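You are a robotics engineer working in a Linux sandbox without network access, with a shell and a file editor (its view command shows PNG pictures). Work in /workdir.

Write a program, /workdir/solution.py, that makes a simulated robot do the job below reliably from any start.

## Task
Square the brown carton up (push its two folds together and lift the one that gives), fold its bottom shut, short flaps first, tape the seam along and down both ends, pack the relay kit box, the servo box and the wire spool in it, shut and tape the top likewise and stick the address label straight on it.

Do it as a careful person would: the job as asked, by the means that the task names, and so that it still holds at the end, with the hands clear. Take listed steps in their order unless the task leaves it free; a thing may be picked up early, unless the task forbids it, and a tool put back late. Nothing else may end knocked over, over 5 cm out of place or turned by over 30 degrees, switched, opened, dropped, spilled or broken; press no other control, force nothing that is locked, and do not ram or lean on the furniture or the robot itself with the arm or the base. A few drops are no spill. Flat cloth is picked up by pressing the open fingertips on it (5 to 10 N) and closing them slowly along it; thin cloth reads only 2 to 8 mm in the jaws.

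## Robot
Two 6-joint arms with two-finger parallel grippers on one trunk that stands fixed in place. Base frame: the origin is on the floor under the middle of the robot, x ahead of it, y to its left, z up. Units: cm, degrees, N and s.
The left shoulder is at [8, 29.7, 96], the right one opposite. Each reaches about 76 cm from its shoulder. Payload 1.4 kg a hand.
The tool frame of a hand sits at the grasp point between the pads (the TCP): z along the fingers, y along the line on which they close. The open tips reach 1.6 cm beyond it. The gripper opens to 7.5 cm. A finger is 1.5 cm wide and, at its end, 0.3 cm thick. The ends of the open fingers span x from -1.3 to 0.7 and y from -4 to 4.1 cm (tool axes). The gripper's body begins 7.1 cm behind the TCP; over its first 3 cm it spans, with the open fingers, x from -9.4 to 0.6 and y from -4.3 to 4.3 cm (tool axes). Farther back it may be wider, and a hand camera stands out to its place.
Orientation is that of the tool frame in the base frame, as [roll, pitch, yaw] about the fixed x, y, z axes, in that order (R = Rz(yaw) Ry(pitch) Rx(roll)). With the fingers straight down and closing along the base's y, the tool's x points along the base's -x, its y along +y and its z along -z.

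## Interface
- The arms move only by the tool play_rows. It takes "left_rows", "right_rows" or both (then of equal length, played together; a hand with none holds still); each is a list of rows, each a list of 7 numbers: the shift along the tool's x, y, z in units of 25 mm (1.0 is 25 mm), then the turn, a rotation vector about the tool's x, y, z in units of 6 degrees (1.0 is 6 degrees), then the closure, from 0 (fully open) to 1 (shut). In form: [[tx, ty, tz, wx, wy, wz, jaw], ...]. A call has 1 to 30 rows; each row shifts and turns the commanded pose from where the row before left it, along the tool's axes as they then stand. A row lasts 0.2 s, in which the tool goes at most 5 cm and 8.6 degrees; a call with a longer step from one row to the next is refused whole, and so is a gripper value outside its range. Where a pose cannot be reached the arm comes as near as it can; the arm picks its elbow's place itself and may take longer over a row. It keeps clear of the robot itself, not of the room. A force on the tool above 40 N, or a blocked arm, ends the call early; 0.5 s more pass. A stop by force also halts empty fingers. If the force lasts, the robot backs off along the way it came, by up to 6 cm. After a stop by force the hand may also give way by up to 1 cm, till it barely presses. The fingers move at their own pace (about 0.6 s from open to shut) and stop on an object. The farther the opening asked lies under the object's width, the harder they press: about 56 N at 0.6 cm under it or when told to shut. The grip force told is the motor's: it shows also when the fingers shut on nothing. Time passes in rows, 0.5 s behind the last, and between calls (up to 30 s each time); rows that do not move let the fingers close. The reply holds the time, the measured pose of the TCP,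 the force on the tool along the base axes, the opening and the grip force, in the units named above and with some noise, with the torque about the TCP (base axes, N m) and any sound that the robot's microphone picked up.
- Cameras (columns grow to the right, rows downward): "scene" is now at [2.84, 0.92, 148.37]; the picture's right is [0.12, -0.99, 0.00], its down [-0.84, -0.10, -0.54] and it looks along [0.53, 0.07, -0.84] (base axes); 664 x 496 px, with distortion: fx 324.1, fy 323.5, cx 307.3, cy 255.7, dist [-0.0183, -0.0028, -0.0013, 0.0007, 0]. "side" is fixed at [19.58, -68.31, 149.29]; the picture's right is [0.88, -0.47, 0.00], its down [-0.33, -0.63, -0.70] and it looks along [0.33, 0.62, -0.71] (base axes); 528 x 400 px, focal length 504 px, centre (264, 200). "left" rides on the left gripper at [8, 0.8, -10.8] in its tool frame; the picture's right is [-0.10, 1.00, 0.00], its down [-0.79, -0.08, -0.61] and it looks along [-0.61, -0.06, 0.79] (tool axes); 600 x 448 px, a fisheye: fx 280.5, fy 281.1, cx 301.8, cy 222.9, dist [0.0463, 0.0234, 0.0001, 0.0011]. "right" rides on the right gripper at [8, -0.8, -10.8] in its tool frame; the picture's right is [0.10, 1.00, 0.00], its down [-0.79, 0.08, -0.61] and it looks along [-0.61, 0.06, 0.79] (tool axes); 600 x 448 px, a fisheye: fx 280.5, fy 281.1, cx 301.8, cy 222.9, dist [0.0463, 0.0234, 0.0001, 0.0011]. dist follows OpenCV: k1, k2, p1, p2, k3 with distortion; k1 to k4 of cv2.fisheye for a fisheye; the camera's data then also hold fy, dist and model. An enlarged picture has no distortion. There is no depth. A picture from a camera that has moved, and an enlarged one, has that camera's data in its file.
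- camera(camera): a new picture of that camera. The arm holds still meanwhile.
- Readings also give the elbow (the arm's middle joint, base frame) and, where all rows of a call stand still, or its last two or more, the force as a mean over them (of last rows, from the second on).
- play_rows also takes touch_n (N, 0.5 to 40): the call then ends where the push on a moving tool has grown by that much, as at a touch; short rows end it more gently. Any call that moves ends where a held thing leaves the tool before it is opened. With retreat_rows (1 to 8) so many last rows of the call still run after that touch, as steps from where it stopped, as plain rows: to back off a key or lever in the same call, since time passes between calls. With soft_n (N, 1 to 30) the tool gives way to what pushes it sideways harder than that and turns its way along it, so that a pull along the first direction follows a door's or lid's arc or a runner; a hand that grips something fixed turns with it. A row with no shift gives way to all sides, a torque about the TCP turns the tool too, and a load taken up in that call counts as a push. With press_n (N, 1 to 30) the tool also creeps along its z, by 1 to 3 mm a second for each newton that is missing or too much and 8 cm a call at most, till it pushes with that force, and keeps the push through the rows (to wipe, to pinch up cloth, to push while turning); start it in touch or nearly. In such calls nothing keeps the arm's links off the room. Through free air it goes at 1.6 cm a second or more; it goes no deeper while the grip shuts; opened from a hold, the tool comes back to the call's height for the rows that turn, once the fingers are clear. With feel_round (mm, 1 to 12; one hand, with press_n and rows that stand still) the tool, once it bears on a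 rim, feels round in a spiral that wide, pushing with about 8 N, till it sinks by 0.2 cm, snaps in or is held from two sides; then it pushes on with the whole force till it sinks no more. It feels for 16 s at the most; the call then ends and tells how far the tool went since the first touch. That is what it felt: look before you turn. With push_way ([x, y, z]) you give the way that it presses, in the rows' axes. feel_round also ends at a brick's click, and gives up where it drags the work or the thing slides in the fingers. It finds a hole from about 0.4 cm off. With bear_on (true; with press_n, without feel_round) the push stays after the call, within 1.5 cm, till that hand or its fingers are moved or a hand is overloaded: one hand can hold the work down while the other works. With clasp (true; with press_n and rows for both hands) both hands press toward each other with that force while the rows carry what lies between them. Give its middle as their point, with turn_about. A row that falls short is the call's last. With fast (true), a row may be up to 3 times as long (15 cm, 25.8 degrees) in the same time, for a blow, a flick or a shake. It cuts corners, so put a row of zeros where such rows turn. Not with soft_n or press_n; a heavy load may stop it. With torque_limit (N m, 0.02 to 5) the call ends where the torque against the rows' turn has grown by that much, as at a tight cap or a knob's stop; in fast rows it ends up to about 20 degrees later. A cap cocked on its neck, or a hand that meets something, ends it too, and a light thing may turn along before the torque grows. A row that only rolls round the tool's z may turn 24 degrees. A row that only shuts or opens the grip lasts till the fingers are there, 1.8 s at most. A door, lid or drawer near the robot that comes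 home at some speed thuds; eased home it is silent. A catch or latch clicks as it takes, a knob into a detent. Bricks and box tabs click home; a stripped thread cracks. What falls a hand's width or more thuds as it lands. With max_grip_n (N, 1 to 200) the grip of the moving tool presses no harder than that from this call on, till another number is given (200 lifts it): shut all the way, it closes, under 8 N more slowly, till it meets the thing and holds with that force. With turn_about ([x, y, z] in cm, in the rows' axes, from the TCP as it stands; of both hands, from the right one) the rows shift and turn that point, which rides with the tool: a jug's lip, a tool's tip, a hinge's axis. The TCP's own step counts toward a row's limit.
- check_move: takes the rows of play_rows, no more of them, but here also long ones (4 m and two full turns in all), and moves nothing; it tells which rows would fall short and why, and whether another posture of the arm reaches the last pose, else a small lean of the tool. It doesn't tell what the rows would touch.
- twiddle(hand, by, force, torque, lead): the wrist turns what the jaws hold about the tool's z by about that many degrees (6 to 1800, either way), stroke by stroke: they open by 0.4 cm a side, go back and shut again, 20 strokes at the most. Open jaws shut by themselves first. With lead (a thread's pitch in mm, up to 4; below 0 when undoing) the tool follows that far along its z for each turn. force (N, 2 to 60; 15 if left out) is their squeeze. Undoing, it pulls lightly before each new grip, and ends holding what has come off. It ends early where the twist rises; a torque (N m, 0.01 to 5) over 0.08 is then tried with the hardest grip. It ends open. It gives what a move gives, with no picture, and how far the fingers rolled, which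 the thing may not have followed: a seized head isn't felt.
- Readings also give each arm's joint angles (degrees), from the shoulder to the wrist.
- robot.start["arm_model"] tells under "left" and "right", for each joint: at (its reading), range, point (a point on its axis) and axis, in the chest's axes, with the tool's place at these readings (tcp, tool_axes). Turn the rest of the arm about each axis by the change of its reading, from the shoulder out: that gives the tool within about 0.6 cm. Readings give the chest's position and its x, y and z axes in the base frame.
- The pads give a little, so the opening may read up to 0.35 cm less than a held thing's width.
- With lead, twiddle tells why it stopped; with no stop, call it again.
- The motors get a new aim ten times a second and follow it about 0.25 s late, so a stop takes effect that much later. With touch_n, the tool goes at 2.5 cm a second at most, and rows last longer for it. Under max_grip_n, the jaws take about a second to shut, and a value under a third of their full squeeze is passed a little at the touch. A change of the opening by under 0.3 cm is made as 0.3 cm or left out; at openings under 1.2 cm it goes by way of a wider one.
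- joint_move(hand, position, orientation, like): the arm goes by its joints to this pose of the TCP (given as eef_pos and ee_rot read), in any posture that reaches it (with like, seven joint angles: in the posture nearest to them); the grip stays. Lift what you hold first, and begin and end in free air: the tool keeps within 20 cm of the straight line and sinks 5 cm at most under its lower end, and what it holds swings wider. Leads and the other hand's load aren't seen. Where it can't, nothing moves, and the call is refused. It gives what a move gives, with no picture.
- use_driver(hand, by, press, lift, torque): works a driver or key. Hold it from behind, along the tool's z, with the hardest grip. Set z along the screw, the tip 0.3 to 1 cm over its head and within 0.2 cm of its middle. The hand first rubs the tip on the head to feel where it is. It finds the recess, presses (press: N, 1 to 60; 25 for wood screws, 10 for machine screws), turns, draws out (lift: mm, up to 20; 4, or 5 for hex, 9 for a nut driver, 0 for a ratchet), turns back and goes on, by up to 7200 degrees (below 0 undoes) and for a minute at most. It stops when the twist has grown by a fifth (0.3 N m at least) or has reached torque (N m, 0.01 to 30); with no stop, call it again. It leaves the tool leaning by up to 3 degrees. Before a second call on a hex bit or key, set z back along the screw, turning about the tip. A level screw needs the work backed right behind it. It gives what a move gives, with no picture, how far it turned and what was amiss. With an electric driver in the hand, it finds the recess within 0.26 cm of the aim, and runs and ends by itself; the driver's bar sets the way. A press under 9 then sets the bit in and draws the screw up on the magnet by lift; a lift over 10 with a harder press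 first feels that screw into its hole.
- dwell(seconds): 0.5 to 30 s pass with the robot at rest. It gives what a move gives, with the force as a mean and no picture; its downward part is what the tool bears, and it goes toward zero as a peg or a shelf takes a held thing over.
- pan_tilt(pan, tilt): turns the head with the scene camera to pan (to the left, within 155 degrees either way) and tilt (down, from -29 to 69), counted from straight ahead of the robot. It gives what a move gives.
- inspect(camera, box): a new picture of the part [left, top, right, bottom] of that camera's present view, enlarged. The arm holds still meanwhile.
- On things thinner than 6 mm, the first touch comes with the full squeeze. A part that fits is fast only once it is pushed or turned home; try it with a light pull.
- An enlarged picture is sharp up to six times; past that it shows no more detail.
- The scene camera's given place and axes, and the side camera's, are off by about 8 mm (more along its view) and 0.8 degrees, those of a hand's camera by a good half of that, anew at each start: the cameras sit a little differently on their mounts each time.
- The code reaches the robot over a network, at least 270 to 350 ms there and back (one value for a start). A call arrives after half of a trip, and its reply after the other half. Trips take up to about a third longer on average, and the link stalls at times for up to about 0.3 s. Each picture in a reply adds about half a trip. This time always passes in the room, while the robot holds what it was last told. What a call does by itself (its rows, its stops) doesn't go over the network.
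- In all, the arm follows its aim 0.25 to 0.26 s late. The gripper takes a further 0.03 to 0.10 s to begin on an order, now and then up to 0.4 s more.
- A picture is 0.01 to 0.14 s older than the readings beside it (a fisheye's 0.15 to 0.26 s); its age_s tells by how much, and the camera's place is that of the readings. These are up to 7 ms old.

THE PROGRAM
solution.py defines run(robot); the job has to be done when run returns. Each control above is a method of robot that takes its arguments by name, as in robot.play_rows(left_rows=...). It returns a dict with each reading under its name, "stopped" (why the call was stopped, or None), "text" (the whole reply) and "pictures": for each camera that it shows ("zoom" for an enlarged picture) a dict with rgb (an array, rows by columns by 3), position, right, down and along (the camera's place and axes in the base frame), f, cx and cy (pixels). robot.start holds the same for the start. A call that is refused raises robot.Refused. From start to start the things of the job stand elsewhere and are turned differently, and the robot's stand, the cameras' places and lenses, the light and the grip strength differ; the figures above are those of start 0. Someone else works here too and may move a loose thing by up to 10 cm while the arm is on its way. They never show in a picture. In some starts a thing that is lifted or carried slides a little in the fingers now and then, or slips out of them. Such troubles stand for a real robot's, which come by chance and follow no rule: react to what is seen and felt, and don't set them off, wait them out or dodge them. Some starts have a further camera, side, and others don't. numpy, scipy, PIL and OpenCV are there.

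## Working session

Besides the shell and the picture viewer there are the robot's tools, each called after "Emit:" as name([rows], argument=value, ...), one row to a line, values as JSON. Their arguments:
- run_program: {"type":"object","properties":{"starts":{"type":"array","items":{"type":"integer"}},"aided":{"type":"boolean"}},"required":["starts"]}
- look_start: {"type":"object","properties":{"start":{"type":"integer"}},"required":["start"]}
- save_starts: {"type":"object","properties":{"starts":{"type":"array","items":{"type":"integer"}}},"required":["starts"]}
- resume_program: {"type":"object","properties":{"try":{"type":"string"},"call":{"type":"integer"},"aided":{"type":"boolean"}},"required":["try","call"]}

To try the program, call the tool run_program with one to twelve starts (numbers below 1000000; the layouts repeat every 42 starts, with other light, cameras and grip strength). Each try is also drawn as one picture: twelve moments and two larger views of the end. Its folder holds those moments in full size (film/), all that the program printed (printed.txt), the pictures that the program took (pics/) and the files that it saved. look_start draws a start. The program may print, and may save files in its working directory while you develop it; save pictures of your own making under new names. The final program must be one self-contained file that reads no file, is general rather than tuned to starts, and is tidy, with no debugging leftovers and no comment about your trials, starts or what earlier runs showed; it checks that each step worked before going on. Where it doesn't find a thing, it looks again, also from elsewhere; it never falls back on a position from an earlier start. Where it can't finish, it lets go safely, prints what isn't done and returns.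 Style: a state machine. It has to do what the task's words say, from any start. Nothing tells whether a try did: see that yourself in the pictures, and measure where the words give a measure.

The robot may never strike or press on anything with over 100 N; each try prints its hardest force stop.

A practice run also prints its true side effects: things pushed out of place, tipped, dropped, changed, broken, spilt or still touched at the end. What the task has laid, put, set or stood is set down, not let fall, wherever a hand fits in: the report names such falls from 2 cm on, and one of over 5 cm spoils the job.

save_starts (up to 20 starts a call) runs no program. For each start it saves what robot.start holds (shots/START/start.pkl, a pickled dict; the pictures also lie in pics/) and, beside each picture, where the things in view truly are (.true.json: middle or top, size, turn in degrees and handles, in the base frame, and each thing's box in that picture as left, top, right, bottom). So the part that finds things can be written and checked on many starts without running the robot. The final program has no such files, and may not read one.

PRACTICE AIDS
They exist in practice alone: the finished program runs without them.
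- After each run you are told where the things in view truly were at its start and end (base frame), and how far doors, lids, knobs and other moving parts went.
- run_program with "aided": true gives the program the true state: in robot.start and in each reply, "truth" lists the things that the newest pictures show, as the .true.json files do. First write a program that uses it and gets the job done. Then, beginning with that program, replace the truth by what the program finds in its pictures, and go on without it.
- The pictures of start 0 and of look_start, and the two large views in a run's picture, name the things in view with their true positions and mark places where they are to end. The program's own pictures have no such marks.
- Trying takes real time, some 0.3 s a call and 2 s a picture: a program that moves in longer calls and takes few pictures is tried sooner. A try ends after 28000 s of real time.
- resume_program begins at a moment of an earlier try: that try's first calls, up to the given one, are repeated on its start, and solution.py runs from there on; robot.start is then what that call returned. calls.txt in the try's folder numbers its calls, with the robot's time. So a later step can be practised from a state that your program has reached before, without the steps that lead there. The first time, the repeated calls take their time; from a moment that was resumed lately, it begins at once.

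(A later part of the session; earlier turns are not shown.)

```bash
cd /workdir && wc -l src/*.py
```

```text
   129 src/a_geom.py
   129 src/b_arm.py
   195 src/c_motion.py
   187 src/d_shot.py
    95 src/e_carton.py
   149 src/e_fit.py
   150 src/e_things.py
    73 src/f_calibrate.py
   110 src/g_room.py
   253 src/h_plans.py
   244 src/h_tools.py
    38 src/i_eyes.py
   323 src/j_worker.py
   424 src/k_job.py
    42 src/l_run.py
  2541 total
```

```bash
cd /workdir && cat src/k_job.py
```

```text
# ---------------------------------------------------------------- the job

class Job(Worker):
    """The state machine: each state does one step, checks it and names the next state."""

    def __init__(self, robot):
        super().__init__(robot)
        self.bottom_done, self.packer, self.label_twist = False, LEFT, None
        self.drags, self.squeezes, self.refolds, self.shifts = 0, 0, 0, Counter()

    def survey(self):
        self.raise_arms()
        shots = self.eyes.calibrate()
        found = {}
        for name, finder in {'carton': find_flat, **FINDERS}.items():
            found[name] = first_found(map(finder, chain(shots, self.views())))
            if found[name] is None:
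                raise Failed('the %s is not to be seen' % name)
        self.carton = Carton(found.pop('carton'), 90, 2)
        self.room.places.update(found)
        shot = max(shots, key=lambda shot: shot.axes[2] @ unit(self.carton.centre - shot.origin))
        known = shot.outline(self.room.boxes()[1:] + [self.carton.hull(), PLATE], 1.2)
        self.room.edge = edge = find_edge(shot, self.carton.centre, known)
        left = rz(edge[2])[:2, 1]
        wall = max([place[:2] @ left + 12 for place in found.values()] + [vec(x, 43) @ left for x in (-15, 15)])
        self.room.places['wall'] = np.r_[edge[:2] + wall * left, edge[2]]
        leaflet = find_leaflet(shot, edge, known)
        if leaflet is not None:
            self.room.places['leaflet'] = leaflet
        self.packer = LEFT if np.mean([found[name][1] for name in ITEMS]) > 0 else RIGHT
        self.raise_arms()
        self.look()
        return 'calibrate'

    def calibrate(self):
        """Measures how far the joints of the next arm stand from their readings."""
        hand, flat, views = next((hand for hand in HANDS if not JOINT_ERRORS[hand].any()), None), self.carton, []
        if hand is None:
            return 'park_gun'
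        for pose in plan_sightings(self.room, flat, hand):
            self.arms.travel({hand: pose}, 0, room=4)
            views.append((self.eyes.from_hand(hand), self.arms.reading(hand)))
        self.raise_arms()
        self.look()
        if np.abs(self.carton.points - flat.points).max() > 1:
            raise Moved('the carton has been moved')
        errors, self.eyes.hand_mounts[hand] = find_joint_errors(hand, views, self.carton)
        self.arms.set_errors(hand, errors)
        return 'calibrate'

    # -- squaring up

    def park_gun(self):
        """Lays the gun aside, to make room for the carton and ready for the grip that it is used with."""
        parking = plan_gun_parking(self.room, self.carton)
        if parking is not None and self.gun_home is None:
            self.find('gun')
            self.move_gun(parking)
        return 'square_up'

    def square_up(self):
        flat, room = self.carton, self.room
        if flat.corner > 30:
            return 'stand_up'
        plan = plan_squaring(room, flat)
        outlook = weakest(plan, lambda: plan_standing(room, squared(flat), 5))
        if not plan or self.drags < 5 and (not outlook or outlook.score < 0.3):
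            _, way = first_good(stations(room, flat, SQUARING_PLACE, beside=SQUARING_HANDS),
                                lambda goal: weakest(plan_drag(room, flat, goal), lambda: plan_squaring(room, goal),
                                                     lambda: plan_standing(room, squared(goal), 2)), 1.2)
            if way and (not outlook or way.score > outlook.score + 0.3):
                self.drag(way)
                return 'square_up'
        if not plan:
            raise Failed('there is no room to square the carton up')
        self.lift_fold(plan)
        if self.carton.corner < 30:
            raise Failed('the carton stayed flat')
        return 'stand_up'

    def lift_fold(self, plan):
        """The carton gives only when both fingertips meet the folds between the two boards.

        So they stand on the table: the left ones shut, the right ones opened till the upper finger is as high as its fold."""
        arms, flat = self.arms, self.carton
        along, R = flat.R[:, 0], {hand: plan.poses[hand][0][1] for hand in HANDS}
        tips = {hand: plan.poses[hand][0][0] + R[hand] @ TIP for hand in HANDS}
        gauge = 1 - ((FOLD_HEIGHT + 0.15 * wrap(-self.squeezes, 3)) / abs(R[RIGHT][2, 1]) - 0.6) / 7.5

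        def push(force, tip, down=0):
            forces = {LEFT: 0.9 * force * along - 4 * Z, RIGHT: -force * along - down * Z}
            goals = {hand: pressing(hand, tip_at(at, R[hand]), forces[hand]) for hand, at in ((LEFT, tips[LEFT]), (RIGHT, tip))}
            return arms.play({hand: between(arms.aim[hand], goal, max(4, steps_between(arms.aim[hand], goal, 1.5, 4)))
                              for hand, goal in goals.items()})

        def span():
            return (arms.point(RIGHT) - arms.point(LEFT)) @ along

        arms.travel({hand: tip_at(tips[hand] + 5 * Z, R[hand]) for hand in HANDS}, 1)
        self.still_there()
        self.squeezes += 1
        arms.grip([RIGHT], gauge)
        for below in (0, 0.8, 0.6):
            arms.follow([{hand: tip_at(tips[hand] - below * Z, R[hand]) for hand in HANDS}], step=0.8)
            tips = {hand: vec(*tips[hand][:2], arms.point(hand)[2]) for hand in HANDS}
        push(0, tips[RIGHT] + 0.45 * Z)
        arms.grip([RIGHT], 1)
        arms.shift(RIGHT, -4.8 * along, step=0.5)
        tips = {hand: vec(*arms.point(hand)[:2], tips[hand][2]) for hand in HANDS}
        push(0, tips[RIGHT] + 1.1 * along + 0.45 * Z)
        arms.grip([RIGHT], gauge)
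        push(0, tips[RIGHT] + 1.1 * along, 3)
        fold = tips[RIGHT] + 0.6 * along
        push(8, fold, 3)
        shut = span()
        LOG('set', 8, 0, arms, tips)
        for force, height in ((13, 0), (15, 1.2), (20, 1.6), (25, 2), (29, 2.4)):
            if not push(force, fold + height * Z) or span() < shut - 3:
                break
            LOG('ramp', force, shut - span(), arms, tips)
        for angle, force in ((22, 18), (33, 12), (45, 7)):
            push(force, fold_arc(flat, fold, [angle])[0])
            LOG('arc', angle, shut - span(), arms, tips)
        opened = span() < shut - 3.2
        if opened:
            for angle, force in ((60, 5), (75, 4), (90, 4), (100, 4), (107, 4)):
                push(force, fold_arc(flat, fold, [angle])[0], 2)
                LOG('arc', angle, shut - span(), arms, tips)
            arms.wait(12)
        back = fold_arc(flat, fold, (90, 75, 60, 45) if opened else (30, 15, 6))
        arms.follow([{LEFT: tip_at(tips[LEFT], R[LEFT]), RIGHT: tip_at(tip + 0.6 * along, R[RIGHT])} for tip in back], step=1)
        arms.follow([{LEFT: tip_at(tips[LEFT] + 2.5 * (Z - 0.7 * along), R[LEFT]),
                      RIGHT: tip_at(back[-1] + 3 * along + 4 * Z, R[RIGHT])}], step=1.5)
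        self.raise_arms()
        self.look(squared(flat), flat)

    def drag(self, plan):
        """Slides the flat carton under two fingertips, making up for what the soft joints leave undone."""
        arms, ahead = self.arms, dict.fromkeys(HANDS, np.zeros(3))

        def above(step, height):
            return {hand: (poses[step][0] + height * Z, poses[step][1]) for hand, poses in plan.poses.items()}

        def pressed(step):
            return {hand: pressing(hand, (p + ahead[hand], R), -7 * Z) for hand, (p, R) in above(step, 0).items()}

        arms.travel(above(0, 4), 1)
        self.still_there()
        self.drags += 1
        arms.follow([above(0, 0.5), pressed(0)], step=0.8)
        goals = {hand: arms.point(hand) + poses[3][0] - poses[0][0] for hand, poses in plan.poses.items()}
        arms.follow([pressed(step) for step in (1, 2, 3)], step=0.8)
        for _ in range(3):
            ahead = {hand: ahead[hand] + np.clip(goals[hand] - arms.point(hand), -1.5, 1.5) * (X + Y) for hand in HANDS}
            arms.follow([pressed(3)], step=0.5)
        arms.follow([above(3, 0.5), above(3, 4)], step=1)
        self.raise_arms()
        self.look(plan.goal, self.carton)

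    def stand_up(self):
        """Tips the lying carton so that its working end is on top."""
        if self.carton.tilt:
            self.by_flaps(self.bring(TIPPING_PLACE, lambda c: plan_standing(self.room, c, 30 if c is self.carton else 2), -0.3))
        if self.carton.tilt:
            raise Failed('the carton did not stand up')
        return 'pick' if self.bottom_done else 'true_up'

    def true_up(self):
        """Bends the corner creases past square until the tube stays square."""
        for seconds in (4, 15, 30):
            off = self.carton.corner - 90
            if abs(off) < 5:
                break
            corner = WIDEST_CORNER + 3 if off < 0 else 60 - off / 2
            plan = self.bring(FLAP_PLACE, lambda c: plan_shear(self.room, c, corner), 0.3, 60)
            self.by_flaps(plan, 7, seconds)
        if abs(self.carton.corner - 90) > 9:
            raise Failed('the carton will not stay square')
        return 'fold_short'

    # -- folding and taping

    def fold_short(self):
        """Folds both short flaps in and pinches them against their walls till they set."""
        for _ in range(2):
            if self.carton.flaps[SHORT].min() > 85 or self.carton.flaps[LONG].max() > 30:
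                return 'fold_long'
            plan = self.bring(FLAP_PLACE, lambda c: plan_short(self.room, c), 0.7)
            self.approach(plan, 1 - PINCH_OPEN / 7.5)
            self.play(plan, range(1, 5), step=1.2)
            self.arms.grip(HANDS, 1 - PINCH_SHUT / 7.5)
            self.arms.wait(30)
            self.arms.grip(HANDS, 1 - PINCH_OPEN / 7.5)
            self.play(plan, [5], step=1.5)
            self.raise_arms()
            self.look(self.carton.folded(SHORT, 90), refolded=True)
        if self.carton.flaps[SHORT].min() < 75:
            raise Failed('a short flap springs back too far')
        return 'fold_long'

    def fold_long(self):
        """Folds one long flap down and holds it till it sets, while the other hand backs the carton."""
        enough = 44 - 4 * self.refolds
        if self.carton.flaps[LONG].min() > enough:
            self.refolds = 0
            return 'fetch_gun'
        self.bring(TAPING_PLACE, lambda c: weakest(plan_long(self.room, c), lambda: plan_tape(self.room, c) or Plan(-0.3, None)))
        walls, arms = facing_walls(self.carton, LONG), self.arms
        hand = RIGHT if self.carton.flaps[walls[RIGHT]] <= enough else LEFT
        poses = plan_long(self.room, self.carton).poses
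        arc, backing = poses[hand][:6], poses[OTHER[hand]][6]
        off = backing[0] + 2 * self.carton.outward(walls[OTHER[hand]]), backing[1]
        arms.travel({hand: arc[0], OTHER[hand]: off}, 1)
        self.still_there()
        arms.line(OTHER[hand], backing, step=0.7)
        force = vec(0, 4, 0)
        for angle in (*range(0, 91, 10), *[90, 100, 108][:1 + self.refolds]):
            axes = self.carton.folded([walls[hand]], angle).axes[4 + walls[hand]] * vec(1, -1, 1)
            tip = flap_arc(self.carton, walls[hand], [angle], LONG_RADIUS)[0]
            arms.line(hand, pressing(hand, tip_at(tip, arc[0][1]), axes @ force), step=0.6)
            force = np.clip(force + 3.5 * (tip - arms.point(hand)) @ axes, (-5, 2, -3), (5, 20, 6))
        arms.wait(25)
        arms.line(OTHER[hand], off, step=0.7)
        arms.line(hand, *arc[:0:-1], step=1.2)
        self.raise_arms()
        self.look(self.carton.folded([walls[hand]], 52), refolded=True)
        if self.carton.flaps[walls[hand]] <= enough:
            self.refolds += 1
            raise Failed('a long flap springs back too far')
        return 'fold_long'

    def fetch_gun(self):
        self.find('gun')
        self.bring(TAPING_PLACE, lambda c: plan_tape(self.room, c), 0.3)
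        for _ in range(3):
            plan = plan_gun_grasp(self.room, self.carton, self.room.places['gun'], WORK_GRIP)
            if plan and plan.score > 0.6:
                self.take_gun(WORK_GRIP)
                self.arms.line(RIGHT, laden(plan.poses[RIGHT][2], WORK_GRIP), step=1.5)
                return 'tape'
            parking = plan_gun_parking(self.room, self.carton)
            if parking is not None:
                self.move_gun(parking)
        raise Failed('the gun cannot be taken in hand')

    def tape(self):
        """The left hand holds the flaps down while the gun runs up the far end, along the seam and down the near end."""
        arms, plan = self.arms, plan_tape(self.room, self.carton)
        if not plan:
            raise Failed('there is no room to tape the carton')
        shut, left = self.carton.folded(WALLS, 90), plan.poses[LEFT]
        stroke = Stroke(arms, self.eyes, shut)
        arms.travel({RIGHT: stroke.command(*GUN_COURSE[0])})
        self.check_hold(RIGHT)
        stroke.go(*GUN_COURSE[0])
        stroke.sight()
        if abs(stroke.aside) > 3.5:
            raise Failed('the gun has slipped in the hand')
        arms.travel({LEFT: left[0]}, 0)
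        self.still_there()
        arms.line(LEFT, left[1], step=0.6)
        arms.line(LEFT, left[2], pressing(LEFT, left[2], -18 * Z), step=0.4, jaw=0.35, jaws_over=(0, 0.5))
        if arms.point(LEFT)[2] > shut.on_top(0, 0)[2] + 2:
            raise Failed('the long flaps do not close')
        level = stroke.up_far_end()
        arms.line(LEFT, left[2], left[1], step=0.6)
        arms.line(LEFT, left[3], step=1, jaw=1)
        arms.line(LEFT, pressing(LEFT, left[4], -15 * Z), step=0.5)
        finished = stroke.down_near_end(level)
        arms.line(LEFT, left[4], left[3], step=0.6)
        self.raise_arms(LEFT)
        self.set_down(RIGHT)
        self.raise_arms()
        if taped_share(self.look(shut), self.carton) < 0.9 or not finished:
            self.carton = self.carton.folded(LONG, 60)
            raise Failed('the tape is not laid all along')
        return 'return_gun' if self.bottom_done else 'turn_over'

    def turn_over(self):
        """Lays the carton on its side, open end toward the robot."""
        if self.carton.tilt == 0:
            self.by_clasp(self.bring(TIPPING_PLACE, lambda c: abs(c.place[2] + 90) < 25 and plan_clasp(self.room, c, c.but(tilt=-90)), 0.7))
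        if self.carton.tilt != -90:
            raise Failed('the carton did not tip over')
        self.carton, self.bottom_done = self.carton.other_end(), True
        return 'stand_up'

    # -- packing

    def unpacked(self):
        return next((name for name in ITEMS if name not in self.carton.contents), None)

    def take_item(self, name, plan, grip):
        (hand, poses), = plan.poses.items()
        self.take_up(hand, name, grip, poses, grip_width(name, grip))
        self.arms.line(hand, poses[2], step=1.5)
        return hand

    def pick(self):
        name, hand = self.unpacked(), self.packer
        if name is None:
            return 'fold_short'
        self.find(name)
        self.carton = self.carton.facing(PACKING_PLACE[hand][2])
        spots = stations(self.room, self.carton, PACKING_PLACE[hand])[:10]
        if self.shifts[name] < 3 and not any(packing_picks(self.room, spot, name, hand) for spot in spots):
            return 'shift'
        if slots_for(self.carton, name)[0, 1] < 0:
            return 'turn_round'
        plan = self.bring(PACKING_PLACE[hand], lambda c: plan_item(self.room, c, name, hand), 0.3)
        self.take_item(name, plan, plan.goal)
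        return 'put'

    def turn_round(self):
        """Turns the carton so that the next slot comes to the side away from the packing arm, where the hand has room."""
        ideals = [PACKING_PLACE[self.packer] + angle * Z for angle in (180, -180, 140, -140, 110, -110)]
        goals = [goal for ideal in ideals for goal in stations(self.room, self.carton, ideal, 0)[:4]]
        _, plan = first_good(goals, lambda goal: plan_carry(self.room, self.carton, goal))
        if not plan:
            raise Failed('there is no room to turn the carton round')
        self.by_flaps(plan)
        return 'pick'

    def shift(self):
        """Sets a thing that lies badly for packing down in a better spot."""
        name = self.unpacked()
        plan = self.bring(PACKING_PLACE[self.packer], lambda c: plan_shift(self.room, c, name, self.packer), 0.1)
        grip, spot = plan.goal
        self.shifts[name] += 1
        self.set_down(self.take_item(name, plan, grip), spot)
        self.raise_arms()
        return 'pick'

    def put(self):
        (hand, (name, grip, _)), = self.held.items()
        plan = plan_put(self.room, self.carton, name, hand, grip)
        if not plan:
            raise Failed('there is no room for the %s in the carton' % name)
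        self.approach(plan, None)
        self.check_hold(hand)
        self.play(plan, range(1, 5), step=1)
        self.play(plan, [5], step=0.6)
        self.let_go(hand, self.arms.opening(hand) + LET_GO)
        self.play(plan, range(4, -1, -1), step=1.2)
        return 'check_in'

    def check_in(self):
        """Looks into the carton for the thing that was handled last."""
        name = self.unpacked()
        self.raise_arms()
        seen = find_inside(self.look(), self.carton, name)
        if seen is not None:
            slot = min(slots_for(self.carton, name), key=lambda slot: np.linalg.norm(slot - seen))
            self.carton = self.carton.but(contents={**self.carton.contents, name: slot if np.linalg.norm(slot - seen) < 3.5 else seen})
        return 'pick'

    # -- finishing

    def return_gun(self):
        self.find('gun')
        aim = home = self.gun_home
        for leeway in (1, 1, 1.3, 1.6):
            place = self.room.places['gun']
            if np.linalg.norm(placed(ROLL, place) - placed(ROLL, home)) < 2.5 * leeway and abs(wrap(place[2] - home[2])) < 14 * leeway:
                return 'peel'
            self.move_gun(aim)
            aim = aim + np.clip(wrap(home - self.room.places['gun']), (-2, -2, -10), (2, 2, 10))
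        raise Failed('the gun is not back in its place')

    def peel(self):
        self.find('label')
        plan, arms = self.bring(TAPING_PLACE, lambda c: plan_label(self.room, c), 0.4), self.arms
        arms.travel({LEFT: plan.poses[LEFT][0]}, 0.35)
        self.play(plan, (1, 2), step=0.5)
        arms.grip([LEFT], 1)
        self.play(plan, (3, 4, 5), step=0.5)
        self.label_twist, arms.load[LEFT] = plan.goal, in_tool(Grip(np.zeros(3), plan.goal), LABEL_BALLS)
        return 'stick'

    def sticking(self):
        plan = plan_stick(self.room, self.carton, self.label_twist)
        if not plan:
            raise Failed('there is no room to stick the label on')
        return plan.poses[LEFT], plan.poses[RIGHT]

    def stick(self):
        """Lays the label on the carton, pins its far end and lets go of its near end."""
        arms, (left, right) = self.arms, self.sticking()
        if arms.opening(LEFT) > 0.6:
            return 'smooth'
        arms.travel({LEFT: left[0]})
        if find_label(self.eyes.close_up(placed(FEED_HEIGHT * Z, self.room.places['label']), 14)) is not None:
            arms.load[LEFT] = ()
            return 'peel'
        self.still_there()
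        arms.line(LEFT, *left[1:5], step=0.5)
        arms.load[LEFT] = ()
        arms.travel({RIGHT: right[4]}, 1)
        arms.line(RIGHT, right[5], pressing(RIGHT, right[5], -6 * Z), step=0.5)
        arms.line(LEFT, left[5], step=0.15, jaw=0.84, jaws_over=(0, 1))
        arms.line(LEFT, *left[6:], step=0.5)
        arms.line(RIGHT, right[5], right[4], step=0.7)
        return 'smooth'

    def smooth(self):
        """Presses the middle and the near end of the label down."""
        self.raise_arms(LEFT)
        pin, R = self.sticking()[1][5]
        for x in (0, -4):
            spot = pin + (x - PINNING[5][0]) * self.carton.R[:, 0], R
            above = spot[0] + 3 * Z, R
            self.arms.travel({RIGHT: above}, 1)
            self.arms.line(RIGHT, spot, pressing(RIGHT, spot, -6 * Z), spot, above, step=0.5)
        return 'check_label'

    def check_label(self):
        self.raise_arms()
        label = find_stuck_label(self.look(), self.carton)
        if label is None:
            raise Failed('the label is not to be seen on the carton')
        print('%s: the label is %.0f degrees off the seam.' % ('Done' if abs(label[2]) < 10 else 'Not done', abs(label[2])))
        return None
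```

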